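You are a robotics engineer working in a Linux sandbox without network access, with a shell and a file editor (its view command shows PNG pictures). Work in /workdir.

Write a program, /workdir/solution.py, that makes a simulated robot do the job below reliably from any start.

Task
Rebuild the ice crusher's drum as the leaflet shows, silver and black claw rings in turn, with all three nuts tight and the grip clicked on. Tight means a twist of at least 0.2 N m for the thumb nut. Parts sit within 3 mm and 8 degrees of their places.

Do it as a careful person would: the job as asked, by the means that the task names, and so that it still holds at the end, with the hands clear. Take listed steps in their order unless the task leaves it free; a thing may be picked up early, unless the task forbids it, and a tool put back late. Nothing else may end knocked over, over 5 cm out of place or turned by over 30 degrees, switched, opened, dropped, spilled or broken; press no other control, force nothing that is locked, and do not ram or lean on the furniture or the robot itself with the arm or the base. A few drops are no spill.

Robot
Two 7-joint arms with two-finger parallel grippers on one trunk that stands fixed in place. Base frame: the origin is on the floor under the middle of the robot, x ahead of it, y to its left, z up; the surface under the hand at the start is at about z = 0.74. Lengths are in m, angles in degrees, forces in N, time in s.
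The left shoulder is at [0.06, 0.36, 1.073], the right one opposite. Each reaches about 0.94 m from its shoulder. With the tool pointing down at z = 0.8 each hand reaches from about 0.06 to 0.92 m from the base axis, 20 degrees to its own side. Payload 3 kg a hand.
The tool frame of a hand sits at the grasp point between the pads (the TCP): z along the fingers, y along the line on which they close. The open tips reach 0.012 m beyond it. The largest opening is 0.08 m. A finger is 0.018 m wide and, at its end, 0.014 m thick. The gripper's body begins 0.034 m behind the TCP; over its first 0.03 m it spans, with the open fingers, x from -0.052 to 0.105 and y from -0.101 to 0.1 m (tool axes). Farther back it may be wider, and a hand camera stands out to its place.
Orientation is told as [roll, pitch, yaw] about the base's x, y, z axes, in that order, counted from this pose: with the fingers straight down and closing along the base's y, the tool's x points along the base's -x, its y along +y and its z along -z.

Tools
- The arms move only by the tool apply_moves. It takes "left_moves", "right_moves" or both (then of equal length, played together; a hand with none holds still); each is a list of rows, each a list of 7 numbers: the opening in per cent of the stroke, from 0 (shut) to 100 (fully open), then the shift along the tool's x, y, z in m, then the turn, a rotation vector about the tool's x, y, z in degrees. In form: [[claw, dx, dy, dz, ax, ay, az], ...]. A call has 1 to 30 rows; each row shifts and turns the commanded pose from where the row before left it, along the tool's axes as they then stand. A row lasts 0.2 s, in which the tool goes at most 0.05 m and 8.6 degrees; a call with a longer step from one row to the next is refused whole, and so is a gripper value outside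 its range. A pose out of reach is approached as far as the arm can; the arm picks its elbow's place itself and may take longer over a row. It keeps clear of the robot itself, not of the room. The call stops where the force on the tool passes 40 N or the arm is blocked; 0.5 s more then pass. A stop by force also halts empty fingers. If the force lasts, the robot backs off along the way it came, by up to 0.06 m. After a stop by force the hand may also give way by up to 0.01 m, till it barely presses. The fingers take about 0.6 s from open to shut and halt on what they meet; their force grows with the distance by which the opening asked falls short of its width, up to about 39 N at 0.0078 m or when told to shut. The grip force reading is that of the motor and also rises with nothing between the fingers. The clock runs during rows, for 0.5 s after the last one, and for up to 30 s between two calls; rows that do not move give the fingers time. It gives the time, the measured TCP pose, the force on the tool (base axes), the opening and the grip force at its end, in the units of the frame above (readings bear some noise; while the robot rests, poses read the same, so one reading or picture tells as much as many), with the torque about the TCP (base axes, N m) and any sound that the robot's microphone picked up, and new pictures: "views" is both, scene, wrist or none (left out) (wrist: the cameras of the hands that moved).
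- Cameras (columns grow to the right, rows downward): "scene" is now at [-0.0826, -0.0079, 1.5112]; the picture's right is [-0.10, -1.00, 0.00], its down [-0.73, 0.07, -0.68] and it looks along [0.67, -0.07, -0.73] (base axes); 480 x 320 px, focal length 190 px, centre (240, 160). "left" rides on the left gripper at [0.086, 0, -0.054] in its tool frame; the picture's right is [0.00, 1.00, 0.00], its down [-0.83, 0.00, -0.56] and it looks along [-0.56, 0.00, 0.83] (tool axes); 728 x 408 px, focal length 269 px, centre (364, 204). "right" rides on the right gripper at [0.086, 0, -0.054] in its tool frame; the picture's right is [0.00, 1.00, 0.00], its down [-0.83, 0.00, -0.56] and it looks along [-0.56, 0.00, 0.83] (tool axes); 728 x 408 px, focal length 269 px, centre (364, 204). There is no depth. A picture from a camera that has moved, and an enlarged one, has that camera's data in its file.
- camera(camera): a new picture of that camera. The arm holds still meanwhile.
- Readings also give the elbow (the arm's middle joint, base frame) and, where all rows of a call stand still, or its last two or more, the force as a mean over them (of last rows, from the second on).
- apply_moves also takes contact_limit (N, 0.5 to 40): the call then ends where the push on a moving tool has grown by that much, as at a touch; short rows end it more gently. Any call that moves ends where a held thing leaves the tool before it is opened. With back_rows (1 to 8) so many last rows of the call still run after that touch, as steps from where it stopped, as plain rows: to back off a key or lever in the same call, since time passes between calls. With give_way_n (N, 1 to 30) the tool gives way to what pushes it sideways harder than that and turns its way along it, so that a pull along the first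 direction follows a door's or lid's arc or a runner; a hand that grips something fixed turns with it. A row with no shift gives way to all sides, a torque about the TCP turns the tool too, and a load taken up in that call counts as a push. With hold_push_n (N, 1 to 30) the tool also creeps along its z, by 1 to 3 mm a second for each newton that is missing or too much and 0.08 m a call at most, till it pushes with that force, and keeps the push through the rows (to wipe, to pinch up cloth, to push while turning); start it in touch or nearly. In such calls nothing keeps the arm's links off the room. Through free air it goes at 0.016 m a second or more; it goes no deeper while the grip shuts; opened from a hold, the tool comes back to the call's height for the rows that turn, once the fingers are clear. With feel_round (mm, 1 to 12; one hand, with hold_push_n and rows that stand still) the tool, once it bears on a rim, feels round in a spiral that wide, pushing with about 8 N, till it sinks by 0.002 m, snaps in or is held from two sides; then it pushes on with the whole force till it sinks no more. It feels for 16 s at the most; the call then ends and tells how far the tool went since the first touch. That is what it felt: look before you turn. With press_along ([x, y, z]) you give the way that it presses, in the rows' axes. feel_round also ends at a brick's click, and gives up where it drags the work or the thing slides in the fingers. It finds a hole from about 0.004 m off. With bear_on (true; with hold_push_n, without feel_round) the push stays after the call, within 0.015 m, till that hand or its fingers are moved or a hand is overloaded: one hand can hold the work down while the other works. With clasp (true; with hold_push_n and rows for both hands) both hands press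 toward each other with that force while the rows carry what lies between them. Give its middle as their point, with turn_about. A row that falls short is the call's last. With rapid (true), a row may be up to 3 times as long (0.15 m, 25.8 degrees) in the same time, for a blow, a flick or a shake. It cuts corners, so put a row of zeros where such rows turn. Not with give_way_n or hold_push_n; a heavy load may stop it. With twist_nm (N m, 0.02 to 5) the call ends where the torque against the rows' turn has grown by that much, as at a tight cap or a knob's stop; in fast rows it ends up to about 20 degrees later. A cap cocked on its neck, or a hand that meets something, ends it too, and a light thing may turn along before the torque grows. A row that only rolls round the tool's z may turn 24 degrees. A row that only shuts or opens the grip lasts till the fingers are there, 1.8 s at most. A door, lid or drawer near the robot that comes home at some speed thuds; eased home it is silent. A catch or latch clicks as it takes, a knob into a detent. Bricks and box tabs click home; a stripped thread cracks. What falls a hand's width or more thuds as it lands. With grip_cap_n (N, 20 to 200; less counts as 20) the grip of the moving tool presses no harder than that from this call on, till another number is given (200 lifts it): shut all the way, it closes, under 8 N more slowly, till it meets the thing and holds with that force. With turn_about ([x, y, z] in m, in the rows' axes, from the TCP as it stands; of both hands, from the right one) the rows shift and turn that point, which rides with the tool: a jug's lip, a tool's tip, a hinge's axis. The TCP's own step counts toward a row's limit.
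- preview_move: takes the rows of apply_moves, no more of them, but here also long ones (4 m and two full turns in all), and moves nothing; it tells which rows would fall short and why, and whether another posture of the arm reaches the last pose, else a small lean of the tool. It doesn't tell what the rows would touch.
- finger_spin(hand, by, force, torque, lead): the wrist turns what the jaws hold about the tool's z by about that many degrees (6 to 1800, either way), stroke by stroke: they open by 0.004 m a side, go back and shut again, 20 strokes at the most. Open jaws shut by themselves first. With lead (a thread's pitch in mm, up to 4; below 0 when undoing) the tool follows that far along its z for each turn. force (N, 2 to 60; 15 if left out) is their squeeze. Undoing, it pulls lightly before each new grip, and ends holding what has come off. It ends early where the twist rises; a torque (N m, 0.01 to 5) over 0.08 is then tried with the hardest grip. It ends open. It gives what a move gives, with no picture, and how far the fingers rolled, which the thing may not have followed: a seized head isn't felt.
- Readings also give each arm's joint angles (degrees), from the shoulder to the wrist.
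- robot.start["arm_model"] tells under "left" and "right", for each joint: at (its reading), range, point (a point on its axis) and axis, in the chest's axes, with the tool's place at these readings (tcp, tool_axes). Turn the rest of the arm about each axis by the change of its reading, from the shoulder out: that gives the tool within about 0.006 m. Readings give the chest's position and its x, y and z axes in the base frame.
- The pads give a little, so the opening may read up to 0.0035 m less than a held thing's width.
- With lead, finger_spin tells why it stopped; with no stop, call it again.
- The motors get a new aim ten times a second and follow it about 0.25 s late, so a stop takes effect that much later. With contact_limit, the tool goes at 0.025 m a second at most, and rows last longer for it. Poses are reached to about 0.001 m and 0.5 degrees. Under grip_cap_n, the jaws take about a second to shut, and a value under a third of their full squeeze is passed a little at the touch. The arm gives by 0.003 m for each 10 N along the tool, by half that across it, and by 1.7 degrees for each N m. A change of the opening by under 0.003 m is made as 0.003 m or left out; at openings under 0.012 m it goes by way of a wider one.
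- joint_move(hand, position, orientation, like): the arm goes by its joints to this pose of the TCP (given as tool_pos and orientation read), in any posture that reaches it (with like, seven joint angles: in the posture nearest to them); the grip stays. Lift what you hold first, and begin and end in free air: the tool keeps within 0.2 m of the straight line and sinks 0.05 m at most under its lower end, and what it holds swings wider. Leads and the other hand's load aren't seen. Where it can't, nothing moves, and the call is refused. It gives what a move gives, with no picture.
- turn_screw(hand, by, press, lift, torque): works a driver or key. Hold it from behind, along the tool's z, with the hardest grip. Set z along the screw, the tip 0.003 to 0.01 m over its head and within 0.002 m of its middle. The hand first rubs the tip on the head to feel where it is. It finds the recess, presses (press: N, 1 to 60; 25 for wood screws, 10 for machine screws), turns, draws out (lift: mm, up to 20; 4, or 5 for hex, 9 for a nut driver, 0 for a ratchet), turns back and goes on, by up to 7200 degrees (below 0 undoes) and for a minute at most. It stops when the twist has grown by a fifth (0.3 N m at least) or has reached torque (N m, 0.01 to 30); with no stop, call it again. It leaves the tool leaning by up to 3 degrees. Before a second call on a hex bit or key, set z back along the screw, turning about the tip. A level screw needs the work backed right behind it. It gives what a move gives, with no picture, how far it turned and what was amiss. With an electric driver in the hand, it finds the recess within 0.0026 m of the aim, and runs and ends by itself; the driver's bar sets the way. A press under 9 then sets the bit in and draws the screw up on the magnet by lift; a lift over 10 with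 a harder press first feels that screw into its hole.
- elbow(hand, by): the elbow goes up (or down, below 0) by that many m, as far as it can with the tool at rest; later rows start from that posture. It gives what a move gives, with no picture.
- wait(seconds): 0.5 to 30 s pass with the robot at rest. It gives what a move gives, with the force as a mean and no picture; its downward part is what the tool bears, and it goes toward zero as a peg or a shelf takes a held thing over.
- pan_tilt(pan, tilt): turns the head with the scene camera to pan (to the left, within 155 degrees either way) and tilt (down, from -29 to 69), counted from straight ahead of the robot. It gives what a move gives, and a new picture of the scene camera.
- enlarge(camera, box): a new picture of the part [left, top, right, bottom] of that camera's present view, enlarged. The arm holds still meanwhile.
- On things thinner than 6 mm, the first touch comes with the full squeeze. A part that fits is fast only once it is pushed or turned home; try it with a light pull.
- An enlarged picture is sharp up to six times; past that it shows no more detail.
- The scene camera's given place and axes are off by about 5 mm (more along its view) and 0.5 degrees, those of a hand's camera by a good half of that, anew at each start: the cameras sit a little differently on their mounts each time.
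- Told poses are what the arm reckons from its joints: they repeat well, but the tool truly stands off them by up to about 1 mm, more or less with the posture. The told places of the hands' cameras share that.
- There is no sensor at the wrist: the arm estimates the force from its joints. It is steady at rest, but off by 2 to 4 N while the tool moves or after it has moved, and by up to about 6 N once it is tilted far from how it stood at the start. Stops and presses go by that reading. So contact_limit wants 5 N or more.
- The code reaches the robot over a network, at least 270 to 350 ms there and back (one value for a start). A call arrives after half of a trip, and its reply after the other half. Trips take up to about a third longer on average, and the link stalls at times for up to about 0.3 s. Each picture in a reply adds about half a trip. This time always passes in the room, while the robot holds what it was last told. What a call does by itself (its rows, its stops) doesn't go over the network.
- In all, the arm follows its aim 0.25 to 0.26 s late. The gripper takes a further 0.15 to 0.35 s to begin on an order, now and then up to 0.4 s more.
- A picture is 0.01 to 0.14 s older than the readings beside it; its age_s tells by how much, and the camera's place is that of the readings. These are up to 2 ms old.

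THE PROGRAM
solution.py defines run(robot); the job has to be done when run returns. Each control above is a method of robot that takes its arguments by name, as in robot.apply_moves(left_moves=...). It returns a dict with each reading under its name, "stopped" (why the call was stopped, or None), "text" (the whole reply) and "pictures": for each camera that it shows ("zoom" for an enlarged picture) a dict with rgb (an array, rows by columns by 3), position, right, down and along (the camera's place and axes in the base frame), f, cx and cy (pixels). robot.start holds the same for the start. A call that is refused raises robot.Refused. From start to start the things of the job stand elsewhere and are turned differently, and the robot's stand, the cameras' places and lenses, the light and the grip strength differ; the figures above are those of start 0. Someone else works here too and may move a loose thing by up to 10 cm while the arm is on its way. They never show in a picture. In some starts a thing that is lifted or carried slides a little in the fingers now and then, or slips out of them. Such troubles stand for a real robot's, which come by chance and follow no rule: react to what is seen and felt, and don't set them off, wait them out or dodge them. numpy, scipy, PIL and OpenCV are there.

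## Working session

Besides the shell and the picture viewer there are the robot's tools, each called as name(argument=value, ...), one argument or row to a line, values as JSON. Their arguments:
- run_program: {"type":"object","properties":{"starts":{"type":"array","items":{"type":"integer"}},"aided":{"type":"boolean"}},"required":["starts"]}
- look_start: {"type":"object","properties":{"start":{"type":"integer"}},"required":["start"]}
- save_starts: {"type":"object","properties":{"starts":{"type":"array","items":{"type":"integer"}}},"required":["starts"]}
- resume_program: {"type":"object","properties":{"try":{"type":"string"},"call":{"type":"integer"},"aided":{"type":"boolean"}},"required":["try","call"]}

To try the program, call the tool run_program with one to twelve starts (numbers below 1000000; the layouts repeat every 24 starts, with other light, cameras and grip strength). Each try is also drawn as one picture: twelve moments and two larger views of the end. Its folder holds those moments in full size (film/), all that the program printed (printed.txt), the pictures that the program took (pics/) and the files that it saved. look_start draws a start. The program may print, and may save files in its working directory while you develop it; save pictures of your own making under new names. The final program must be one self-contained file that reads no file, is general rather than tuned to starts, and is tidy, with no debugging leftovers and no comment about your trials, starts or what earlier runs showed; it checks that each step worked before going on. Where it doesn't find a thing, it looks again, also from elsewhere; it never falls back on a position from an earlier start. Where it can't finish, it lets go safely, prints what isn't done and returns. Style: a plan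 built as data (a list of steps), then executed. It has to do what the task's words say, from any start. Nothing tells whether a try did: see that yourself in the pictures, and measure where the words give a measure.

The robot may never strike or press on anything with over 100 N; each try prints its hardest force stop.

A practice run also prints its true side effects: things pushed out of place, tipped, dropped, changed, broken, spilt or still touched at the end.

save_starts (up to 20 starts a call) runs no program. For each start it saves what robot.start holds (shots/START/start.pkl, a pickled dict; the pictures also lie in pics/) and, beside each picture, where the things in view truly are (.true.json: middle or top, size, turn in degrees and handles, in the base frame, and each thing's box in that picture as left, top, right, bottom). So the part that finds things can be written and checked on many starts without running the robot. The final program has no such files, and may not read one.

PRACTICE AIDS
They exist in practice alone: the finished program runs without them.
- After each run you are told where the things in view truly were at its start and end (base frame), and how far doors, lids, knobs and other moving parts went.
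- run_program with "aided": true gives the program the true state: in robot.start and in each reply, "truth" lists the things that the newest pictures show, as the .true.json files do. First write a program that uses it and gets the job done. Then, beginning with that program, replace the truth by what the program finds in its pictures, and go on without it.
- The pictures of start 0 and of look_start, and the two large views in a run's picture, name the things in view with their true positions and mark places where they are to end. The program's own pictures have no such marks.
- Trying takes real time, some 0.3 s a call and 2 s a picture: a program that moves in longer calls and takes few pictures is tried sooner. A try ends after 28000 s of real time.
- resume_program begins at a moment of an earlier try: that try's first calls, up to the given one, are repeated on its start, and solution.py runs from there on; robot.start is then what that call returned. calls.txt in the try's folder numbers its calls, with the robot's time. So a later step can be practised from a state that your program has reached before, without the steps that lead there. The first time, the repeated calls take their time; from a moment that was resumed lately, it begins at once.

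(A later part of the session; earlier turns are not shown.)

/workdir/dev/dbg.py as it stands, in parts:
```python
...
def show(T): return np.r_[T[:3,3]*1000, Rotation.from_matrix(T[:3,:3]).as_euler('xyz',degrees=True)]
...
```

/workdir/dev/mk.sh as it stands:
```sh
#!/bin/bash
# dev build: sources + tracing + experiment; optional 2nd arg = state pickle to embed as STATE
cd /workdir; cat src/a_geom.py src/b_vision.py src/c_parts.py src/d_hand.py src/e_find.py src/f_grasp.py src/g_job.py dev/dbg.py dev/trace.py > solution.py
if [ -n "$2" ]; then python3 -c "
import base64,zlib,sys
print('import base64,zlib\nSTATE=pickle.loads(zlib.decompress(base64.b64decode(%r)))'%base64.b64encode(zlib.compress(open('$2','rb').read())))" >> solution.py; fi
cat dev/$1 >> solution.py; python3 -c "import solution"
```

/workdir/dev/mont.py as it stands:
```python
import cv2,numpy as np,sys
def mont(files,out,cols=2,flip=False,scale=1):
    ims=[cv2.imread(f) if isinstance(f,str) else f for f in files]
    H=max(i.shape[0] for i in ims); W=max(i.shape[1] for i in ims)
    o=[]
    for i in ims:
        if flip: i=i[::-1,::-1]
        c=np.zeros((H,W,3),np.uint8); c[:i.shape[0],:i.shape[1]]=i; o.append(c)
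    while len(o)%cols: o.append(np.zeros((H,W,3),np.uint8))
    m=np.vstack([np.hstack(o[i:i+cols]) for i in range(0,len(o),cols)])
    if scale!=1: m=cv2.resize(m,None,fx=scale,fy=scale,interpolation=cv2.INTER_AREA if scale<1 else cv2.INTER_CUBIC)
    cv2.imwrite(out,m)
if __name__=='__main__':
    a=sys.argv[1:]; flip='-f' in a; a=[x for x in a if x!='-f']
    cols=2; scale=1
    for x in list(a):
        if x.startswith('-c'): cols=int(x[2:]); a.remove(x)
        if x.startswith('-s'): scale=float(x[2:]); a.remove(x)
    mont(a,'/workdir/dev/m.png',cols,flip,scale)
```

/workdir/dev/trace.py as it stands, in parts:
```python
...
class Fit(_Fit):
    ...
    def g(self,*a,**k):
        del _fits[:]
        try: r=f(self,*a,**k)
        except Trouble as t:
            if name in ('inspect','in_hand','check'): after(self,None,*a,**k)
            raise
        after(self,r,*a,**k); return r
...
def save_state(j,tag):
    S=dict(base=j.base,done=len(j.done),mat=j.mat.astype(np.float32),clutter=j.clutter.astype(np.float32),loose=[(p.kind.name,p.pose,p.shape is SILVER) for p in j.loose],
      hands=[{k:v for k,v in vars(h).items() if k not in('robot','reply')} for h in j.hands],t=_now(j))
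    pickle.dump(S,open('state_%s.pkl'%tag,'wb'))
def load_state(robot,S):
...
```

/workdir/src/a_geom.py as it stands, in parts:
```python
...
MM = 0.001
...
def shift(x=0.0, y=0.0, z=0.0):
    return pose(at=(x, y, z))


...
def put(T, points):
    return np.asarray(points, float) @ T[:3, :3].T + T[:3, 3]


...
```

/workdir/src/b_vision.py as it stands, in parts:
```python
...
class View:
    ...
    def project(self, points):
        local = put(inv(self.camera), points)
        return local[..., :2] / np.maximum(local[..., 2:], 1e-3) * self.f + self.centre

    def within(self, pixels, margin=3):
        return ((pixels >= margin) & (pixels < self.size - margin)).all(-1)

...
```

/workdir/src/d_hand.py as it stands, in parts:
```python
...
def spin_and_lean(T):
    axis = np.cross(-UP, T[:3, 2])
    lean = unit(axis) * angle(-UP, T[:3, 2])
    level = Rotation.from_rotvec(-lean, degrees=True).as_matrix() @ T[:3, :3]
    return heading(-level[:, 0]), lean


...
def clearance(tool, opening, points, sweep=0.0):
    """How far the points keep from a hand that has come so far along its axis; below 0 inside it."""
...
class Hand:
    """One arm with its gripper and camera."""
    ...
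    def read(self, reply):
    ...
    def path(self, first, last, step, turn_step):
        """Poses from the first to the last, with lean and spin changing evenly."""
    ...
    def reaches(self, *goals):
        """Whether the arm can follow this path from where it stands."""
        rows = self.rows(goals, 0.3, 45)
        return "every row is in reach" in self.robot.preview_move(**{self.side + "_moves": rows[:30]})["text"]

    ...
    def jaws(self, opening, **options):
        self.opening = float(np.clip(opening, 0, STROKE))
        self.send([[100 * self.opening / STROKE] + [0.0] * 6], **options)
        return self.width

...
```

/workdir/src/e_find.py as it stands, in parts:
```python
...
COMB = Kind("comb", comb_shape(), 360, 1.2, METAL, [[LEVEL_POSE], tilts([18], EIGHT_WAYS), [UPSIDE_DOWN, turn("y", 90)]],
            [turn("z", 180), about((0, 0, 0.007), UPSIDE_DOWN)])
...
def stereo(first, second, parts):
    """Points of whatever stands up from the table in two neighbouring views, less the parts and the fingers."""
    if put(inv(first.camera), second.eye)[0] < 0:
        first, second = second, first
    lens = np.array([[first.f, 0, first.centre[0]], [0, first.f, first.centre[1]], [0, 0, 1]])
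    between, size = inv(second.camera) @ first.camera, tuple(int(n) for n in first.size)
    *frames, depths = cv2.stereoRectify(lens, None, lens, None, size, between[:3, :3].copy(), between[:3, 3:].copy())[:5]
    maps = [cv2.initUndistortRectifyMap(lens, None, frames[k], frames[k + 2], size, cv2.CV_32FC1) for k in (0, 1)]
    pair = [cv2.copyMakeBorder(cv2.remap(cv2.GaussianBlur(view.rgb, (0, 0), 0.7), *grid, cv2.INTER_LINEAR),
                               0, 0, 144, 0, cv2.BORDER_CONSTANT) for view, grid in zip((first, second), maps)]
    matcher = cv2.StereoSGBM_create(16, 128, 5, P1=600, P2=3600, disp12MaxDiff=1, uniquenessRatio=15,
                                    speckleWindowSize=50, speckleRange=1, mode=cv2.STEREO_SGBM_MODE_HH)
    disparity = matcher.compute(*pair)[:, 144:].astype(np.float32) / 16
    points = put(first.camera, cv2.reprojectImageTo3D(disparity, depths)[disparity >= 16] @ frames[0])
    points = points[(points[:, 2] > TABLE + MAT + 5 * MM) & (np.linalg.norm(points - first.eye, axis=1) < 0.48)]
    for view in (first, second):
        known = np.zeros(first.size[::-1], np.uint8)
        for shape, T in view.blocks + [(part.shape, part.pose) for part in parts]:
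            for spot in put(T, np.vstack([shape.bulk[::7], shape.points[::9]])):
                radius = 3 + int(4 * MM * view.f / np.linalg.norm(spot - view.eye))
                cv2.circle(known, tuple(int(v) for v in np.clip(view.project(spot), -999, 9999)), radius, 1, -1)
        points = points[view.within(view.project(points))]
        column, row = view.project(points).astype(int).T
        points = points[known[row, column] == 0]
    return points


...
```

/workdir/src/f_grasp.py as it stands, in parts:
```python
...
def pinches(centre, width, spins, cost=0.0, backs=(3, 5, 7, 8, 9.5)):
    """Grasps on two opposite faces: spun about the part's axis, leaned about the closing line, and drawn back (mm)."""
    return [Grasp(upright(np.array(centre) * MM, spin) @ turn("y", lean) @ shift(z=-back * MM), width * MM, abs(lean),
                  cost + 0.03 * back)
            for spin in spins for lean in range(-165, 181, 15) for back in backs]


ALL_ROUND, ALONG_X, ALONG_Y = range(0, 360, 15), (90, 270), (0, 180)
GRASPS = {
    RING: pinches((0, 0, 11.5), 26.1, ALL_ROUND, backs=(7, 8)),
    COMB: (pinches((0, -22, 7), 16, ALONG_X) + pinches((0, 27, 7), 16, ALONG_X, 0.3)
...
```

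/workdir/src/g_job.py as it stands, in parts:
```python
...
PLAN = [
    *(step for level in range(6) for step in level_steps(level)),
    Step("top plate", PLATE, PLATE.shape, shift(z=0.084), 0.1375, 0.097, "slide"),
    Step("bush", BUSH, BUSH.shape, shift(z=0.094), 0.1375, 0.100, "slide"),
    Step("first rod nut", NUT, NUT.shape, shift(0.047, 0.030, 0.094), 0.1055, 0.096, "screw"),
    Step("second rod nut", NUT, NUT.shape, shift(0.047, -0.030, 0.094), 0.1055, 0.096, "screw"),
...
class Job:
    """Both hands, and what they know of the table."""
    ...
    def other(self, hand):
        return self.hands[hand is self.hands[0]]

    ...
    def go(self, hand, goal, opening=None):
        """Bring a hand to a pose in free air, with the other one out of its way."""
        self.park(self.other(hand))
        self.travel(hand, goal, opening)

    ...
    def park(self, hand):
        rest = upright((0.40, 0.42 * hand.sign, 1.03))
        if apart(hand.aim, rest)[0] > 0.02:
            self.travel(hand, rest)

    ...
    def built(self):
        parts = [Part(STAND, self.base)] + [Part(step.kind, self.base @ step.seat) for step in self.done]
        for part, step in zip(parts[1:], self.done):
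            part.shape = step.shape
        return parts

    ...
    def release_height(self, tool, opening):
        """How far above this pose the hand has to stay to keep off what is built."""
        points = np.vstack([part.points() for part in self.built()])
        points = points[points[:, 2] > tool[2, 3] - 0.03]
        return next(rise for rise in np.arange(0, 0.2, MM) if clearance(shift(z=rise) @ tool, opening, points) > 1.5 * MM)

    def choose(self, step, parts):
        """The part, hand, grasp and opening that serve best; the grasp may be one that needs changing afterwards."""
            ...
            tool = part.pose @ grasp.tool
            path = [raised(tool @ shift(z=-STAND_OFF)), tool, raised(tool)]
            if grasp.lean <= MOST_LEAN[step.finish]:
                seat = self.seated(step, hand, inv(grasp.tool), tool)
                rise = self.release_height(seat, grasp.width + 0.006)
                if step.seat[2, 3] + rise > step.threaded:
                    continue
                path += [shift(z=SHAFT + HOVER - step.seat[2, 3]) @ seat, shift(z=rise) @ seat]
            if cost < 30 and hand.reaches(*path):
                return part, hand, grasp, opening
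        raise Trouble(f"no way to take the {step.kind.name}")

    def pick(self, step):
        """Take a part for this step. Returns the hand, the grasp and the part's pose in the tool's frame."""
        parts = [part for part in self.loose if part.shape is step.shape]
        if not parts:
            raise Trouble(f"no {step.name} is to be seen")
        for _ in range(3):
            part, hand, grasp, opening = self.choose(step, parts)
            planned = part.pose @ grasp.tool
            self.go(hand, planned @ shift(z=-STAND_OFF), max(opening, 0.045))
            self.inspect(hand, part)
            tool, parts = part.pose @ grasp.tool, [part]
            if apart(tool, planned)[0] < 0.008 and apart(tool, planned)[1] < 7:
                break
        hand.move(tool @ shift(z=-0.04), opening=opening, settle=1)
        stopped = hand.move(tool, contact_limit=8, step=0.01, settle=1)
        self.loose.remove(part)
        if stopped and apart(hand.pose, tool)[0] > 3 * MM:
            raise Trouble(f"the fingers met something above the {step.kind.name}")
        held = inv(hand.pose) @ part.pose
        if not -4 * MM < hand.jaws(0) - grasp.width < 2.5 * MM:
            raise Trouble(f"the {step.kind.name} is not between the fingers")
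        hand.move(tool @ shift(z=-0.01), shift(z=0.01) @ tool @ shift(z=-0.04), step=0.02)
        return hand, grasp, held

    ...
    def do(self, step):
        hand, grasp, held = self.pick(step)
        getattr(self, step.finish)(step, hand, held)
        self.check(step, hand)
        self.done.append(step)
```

```bash
cd /workdir && ls runs/010_start4 && cat runs/010_start4/calls.txt | awk '{print substr($0,1,60)}' | sed -n '1,6p;36,66p;115,120p' && cat > dev/off.py <<'E'
import sys,glob
sys.path.insert(0,'/workdir/dev')
src=''.join(open(f'/workdir/{f}.py').read() for f in 'src/a_geom src/b_vision src/c_parts src/d_hand src/e_find src/f_grasp src/g_job dev/dbg dev/trace'.split())
open('/tmp/off_src.py','w').write(src); exec(compile(src,'/tmp/off_src.py','exec'))
from mont import mont
def JOB(run,tag,start='*'): return load_state(None,pickle.load(open(glob.glob(f'/workdir/runs/{run:03d}_start{start}/state_{tag}.pkl')[0],'rb')))
E
cat > dev/t16.py <<'E'
exec(open('/workdir/dev/off.py').read())
j=JOB(10,'01'); step=PLAN[1]
def R(h,*g): print('   reach?',h.side,[ (show(T)[:3].round(),round(spin_and_lean(T)[0])) for T in g[-1:]]); return True
Hand.reaches=R
rh=Job.release_height
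def rh2(s,*a): r=rh(s,*a); print('rise',r); return r
Job.release_height=rh2
t=time.time(); j.choose(step,[p for p in j.loose if p.kind is COMB]); print(time.time()-t)
E
python3 dev/t16.py 2>&1 | head -20
```

```text
calls.txt
d001_pads.jpg
d002_pads.jpg
d003_views.pkl
d004_map.jpg
d005_inspect.jpg
d006_inhand.jpg
d007_base.jpg
d008_check.jpg
film
film.png
pics
printed.txt
solution.py
state_00.pkl
state_01.pkl
1 2.3 s apply_moves
2 4.5 s apply_moves
3 6.2 s apply_moves
4 6.5 s enlarge
5 9.3 s apply_moves
6 11.6 s apply_moves
36 48.5 s camera
37 50.1 s apply_moves
38 50.5 s camera
39 52.2 s apply_moves
40 52.5 s camera
41 54.3 s apply_moves
42 54.7 s camera
43 85.1 s preview_move
44 88.0 s apply_moves
45 92.2 s apply_moves
46 92.6 s enlarge
47 94.5 s apply_moves
48 97.2 s apply_moves
49 98.6 s apply_moves
50 100.0 s apply_moves
51 103.2 s apply_moves
52 103.5 s enlarge
53 104.5 s enlarge
54 106.8 s apply_moves
55 111.2 s apply_moves
56 112.6 s apply_moves
57 114.2 s apply_moves
58 114.5 s enlarge
59 117.2 s preview_move
60 118.9 s preview_move
61 120.5 s preview_move
62 122.2 s preview_move
63 123.9 s preview_move
64 125.6 s preview_move
65 127.3 s preview_move
66 128.9 s preview_move
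115 211.2 s preview_move
116 212.9 s preview_move
117 214.7 s preview_move
118 216.4 s preview_move
rise 0.091
   reach? right [(array([685., -83., 870.]), 0)]
114s comb 1: right at [ 751.17 -272.32  765.24] spin 4 [-0.    0.01] in part [  0. -22.  14.] lean 0 open 28 crowd 0.0
2.2788405418395996
```

```bash
cd /workdir/runs/010_start4 && python3 ../../dev/mont.py d*map.jpg d*inspect.jpg d*inhand.jpg d*base.jpg d*check.jpg && python3 - <<'E'
import cv2,glob,numpy as np
m=cv2.imread(glob.glob('d*map.jpg')[0]); m=cv2.resize(m,(1456,776))
o=[cv2.imread(glob.glob('d*%s.jpg'%n)[0])[::-1,::-1] for n in ('inspect','inhand','base','check')]
cv2.imwrite('/workdir/dev/m.png',np.vstack([m[50:],np.hstack(o[:2]),np.hstack(o[2:])]))
E
```

```text
(no output)
```

View /workdir/dev/m.png

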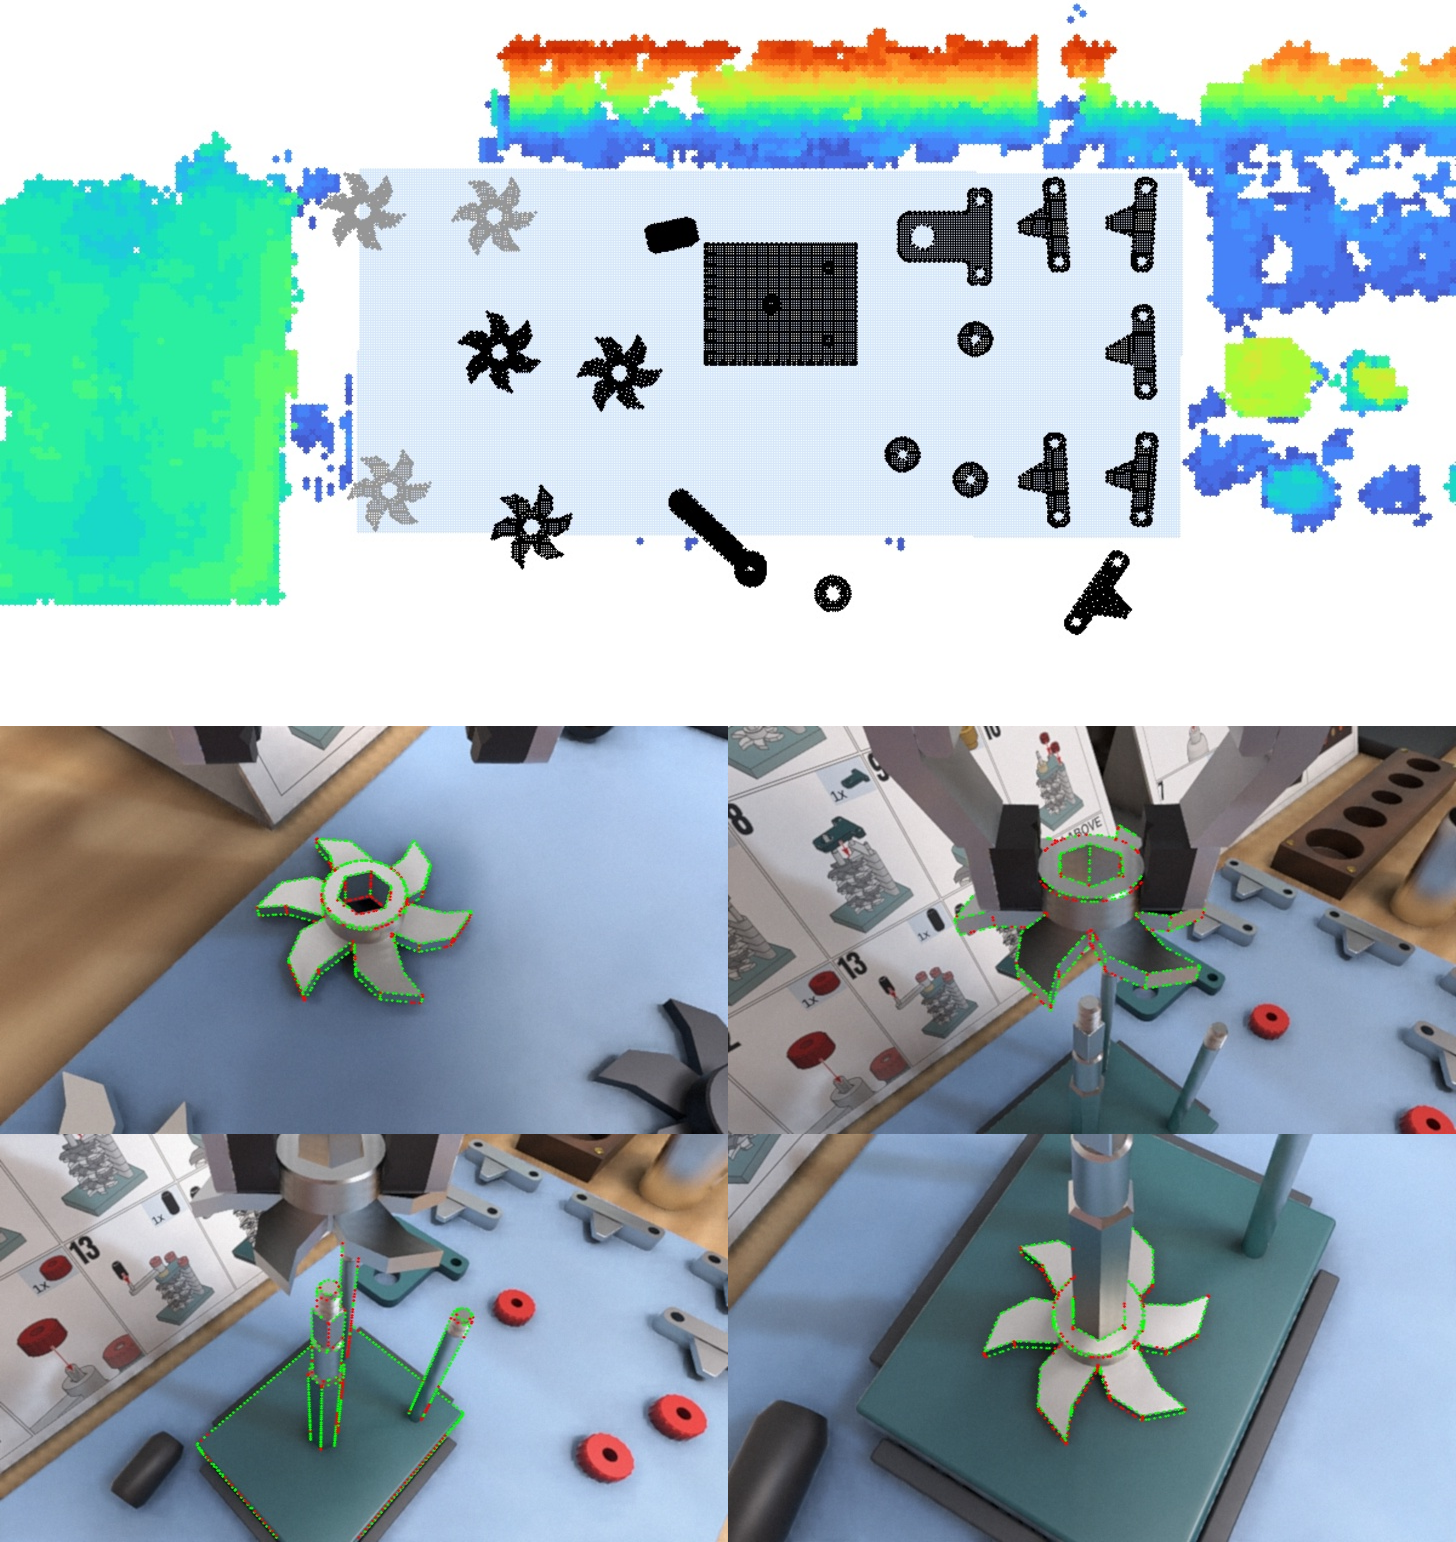

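```bash
cd /workdir && python3 - <<'E'
s=open('src/g_job.py').read()
s=s.replace('''            if cost < 30 and hand.reaches(*path):''','''            self.park(self.other(hand))
            if cost < 30 and hand.reaches(*path):''')
s=s.replace('''        points = np.vstack([part.points() for part in self.built()])
        points = points[points[:, 2] > tool[2, 3] - 0.03]
        return next(rise for rise in np.arange(0, 0.2, MM) if clearance(shift(z=rise) @ tool, opening, points) > 1.5 * MM)
''','''        points = np.vstack([part.points()[::2] for part in self.built()])
        points, low, high = points[points[:, 2] > tool[2, 3] - 0.03], -0.2 * MM, 0.16
        while high - low > 0.2 * MM:
            rise = (low + high) / 2
            free = clearance(shift(z=rise) @ tool, opening, points[points[:, 2] > tool[2, 3] + rise - 0.03], 0.1) > 1.2 * MM
            low, high = (low, rise) if free else (rise, high)
        return max(high, 0.0)
''')
s=s.replace("if not -4 * MM < hand.jaws(0) - grasp.width < 2.5 * MM:","if abs(hand.jaws(0) - grasp.width) > 4.5 * MM:")
open('src/g_job.py','w').write(s)
s=open('src/f_grasp.py').read()
s=s.replace("RING: pinches((0, 0, 11.5), 26.1, ALL_ROUND, backs=(7, 8)),","RING: pinches((0, 0, 11.5), 26, range(30, 360, 60), 0, (7, 8)) + pinches((0, 0, 11.5), 26, range(0, 360, 60), 0.6, (7, 8)),")
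open('src/f_grasp.py','w').write(s)
s=open('src/e_find.py').read()
a=s.index("        for shape, T in view.blocks + ["); b=s.index("        points = points[view.within(view.project(points))]")
s=s[:a]+'''        for things, width in ((view.blocks, 25), ([(part.shape, part.pose) for part in parts], 13)):
            pixels = view.project(np.vstack([put(T, np.vstack([shape.bulk, shape.points])) for shape, T in things]))
            marks = np.zeros_like(known)
            marks[tuple(pixels[view.within(pixels, 0)].astype(int).T[::-1])] = 1
            known |= cv2.dilate(marks, np.ones((width, width), np.uint8))
'''+s[b:]
open('src/e_find.py','w').write(s)
E
cat > dev/e3.py <<'E'
def run(robot):
    j=load_state(robot,STATE)
    for step in PLAN[len(j.done):14]:
        j.do(step); save_state(j,'%02d'%len(j.done))
E
cat > dev/rs.sh <<'E'
#!/bin/bash
# rs.sh exp.py RUN TAG : build for a resume and tell the call number
cd /workdir; d=$(ls -d runs/$(printf %03d $2)_start${4:-*} | head -1); dev/mk.sh $1 $d/state_$3.pkl
python3 - <<P
import pickle
t=pickle.load(open('$d/state_$3.pkl','rb'))['t']
L=[l.split() for l in open('$d/calls.txt') if l[0].isdigit()]
k=min(range(len(L)),key=lambda i:abs(float(L[i][1])-t))
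while k+1<len(L) and L[k+1][3] in('enlarge','camera'): k+=1
print('$d',t,L[k])
P
E
chmod +x dev/rs.sh; dev/rs.sh e3.py 10 01
```

```text
runs/010_start4 114.2 ['58', '114.5', 's', 'enlarge']
```

resume_program(
  try="010_start4",
  call=58,
  aided=true,
)

```text
start 4: the program crashed; ended at 447 s after 171 calls; force stops 0; side effects: drum comb is still touched; picture: runs/011_start4/film.png
truly, at the start (base frame, m): silver claw ring middle [0.554, 0.28, 0.759], turned -33.0 degrees; comb piece middle [0.562, -0.259, 0.759], turned -87.0 degrees; black claw ring middle [0.651, 0.09, 0.759], turned 109.0 degrees; comb piece middle [0.564, -0.331, 0.759], turned -94.0 degrees; silver claw ring middle [0.784, 0.301, 0.759], turned 130.0 degrees; comb piece middle [0.464, -0.312, 0.747], turned 55.0 degrees; black claw ring middle [0.524, 0.162, 0.759], turned 63.0 degrees; comb piece middle [0.668, -0.331, 0.759], turned -88.0 degrees; silver claw ring middle [0.78, 0.193, 0.759], turned -99.0 degrees; comb piece middle [0.772, -0.259, 0.759], turned -86.0 degrees; black claw ring middle [0.668, 0.189, 0.759], turned 93.0 degrees; comb piece middle [0.774, -0.331, 0.759], turned -93.0 degrees; top plate middle [0.763, -0.179, 0.757], turned -90.0 degrees; brass bush middle [0.469, -0.086, 0.751], turned -117.0 degrees; crank arm middle [0.513, 0.01, 0.766], turned -133.0 degrees; thumb nut middle [0.584, -0.143, 0.758], turned 3.0 degrees
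truly, at the end (base frame, m): silver claw ring middle [0.708, -0.035, 0.801], turned -150.0 degrees; comb piece middle [0.708, -0.072, 0.801], turned -90.0 degrees; black claw ring middle [0.708, -0.035, 0.815], turned 90.0 degrees; comb piece middle [0.709, -0.071, 0.829], turned -90.0 degrees; silver claw ring middle [0.708, -0.035, 0.829], turned -30.0 degrees; comb piece middle [0.708, -0.071, 0.815], turned -90.0 degrees; black claw ring middle [0.708, -0.035, 0.843], turned 90.0 degrees; comb piece middle [0.704, -0.108, 0.946], turned -92.0 degrees; silver claw ring middle [0.708, -0.035, 0.773], turned -91.0 degrees; comb piece middle [0.708, -0.072, 0.773], turned -90.0 degrees; black claw ring middle [0.708, -0.035, 0.787], turned 90.0 degrees; top plate middle [0.763, -0.179, 0.757], turned -90.0 degrees; brass bush middle [0.469, -0.086, 0.751], turned -117.0 degrees; crank arm middle [0.513, 0.01, 0.766], turned -133.0 degrees; thumb nut middle [0.584, -0.143, 0.758], turned 3.0 degrees; thumb nut middle [0.563, -0.199, 0.758], turned 37.0 degrees
0.85 [784.02 299.56 751.11  -1.8    2.95  70.46] shade -0.12
   ! l 342s [782.9 299.4 770.9] F [ 0.9 -0.9  1.6] w 37.4 stopped in row 6 (left hand): the force on the tool changed by as much as was asked; the commanded pose now lies on the row's line, as far along as the tool got
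  inhand 0.75 [ 0.71  0.44  0.64  0.24 -0.41  0.25] w 26.9
  base 0.75 [707.67 -35.53 765.15   0.    -0.1  -89.96]
  check 0.79 [ 0.69 -0.18  0.23 -0.16 -0.42  0.49]
367s comb 5: right at [ 538.64 -341.4   767.32] spin -4 [ -1.03 -14.96] in part [ -0.   -24.46  16.18] lean 15 open 28 crowd 0.0
  inspect 0.92 [ 562.8  -342.98  752.05   -0.02    0.42  -93.93] 
  inhand 0.83 [-0.67 -0.56  0.14 -0.16 -0.4   1.11] w 16.4
  base 0.77 [707.78 -36.43 765.02  -0.11  -0.02 -89.97]
  check 0.88 [-0.12  0.39  0.91 -0.07  0.2   0.21]
398s black ring 6: left at [524.35 161.75 769.97] spin -87 [0.12 0.16] in part [ 0.   0.  18.5] lean 0 open 38 crowd 0.0
  inspect 0.81 [524.01 160.39 750.64  -0.32   0.01   2.99] shade -1.11
  inhand 0.78 [ 0.11  0.21  0.64 -0.12 -0.2   0.06] w 23.8
  base 0.70 [707.53 -35.93 765.7   -0.    -0.11 -90.01]
  check 0.71 [ 0.77  0.17 -1.58 -0.14 -0.32  0.01]
430s comb 6: right at [ 697.65 -341.99  766.99] spin 2 [-0.65 14.97] in part [ 0.   29.46 16.18] lean 15 open 28 crowd 1.7
  inspect 0.78 [ 667.85 -343.35  751.95   -0.16   -0.31  -87.99] 
Traceback (most recent call last):
  File "solution.py", line 1335, in run
    j.do(step); save_state(j,'%02d'%len(j.done))
    ~~~~^^^^^^
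  File "solution.py", line 1233, in do
    getattr(self, step.finish)(step, hand, held)
    ~~~~~~~~~~~~~~~~~~~~~~~~~~^^^^^^^^^^^^^^^^^^
  File "solution.py", line 1212, in slide
    seat, held = self.hover(step, hand, held)
                 ~~~~~~~~~~^^^^^^^^^^^^^^^^^^
  File "solution.py", line 1203, in hover
    self.go(hand, shift(z=SHAFT + HOVER - step.seat[2, 3] - step.shape.low[2]) @ seat)
    ~~~~~~~^^^^^^^^^^^^^^^^^^^^^^^^^^^^^^^^^^^^^^^^^^^^^^^^^^^^^^^^^^^^^^^^^^^^^^^^^^^
  File "solution.py", line 1017, in go
    self.travel(hand, goal, opening)
    ~~~~~~~~~~~^^^^^^^^^^^^^^^^^^^^^
  File "solution.py", line 1024, in travel
    raise Trouble(f"the {hand.side} hand was stopped on its way: {stopped}")
<run_path>.Trouble: the right hand was stopped on its way: fell short
```

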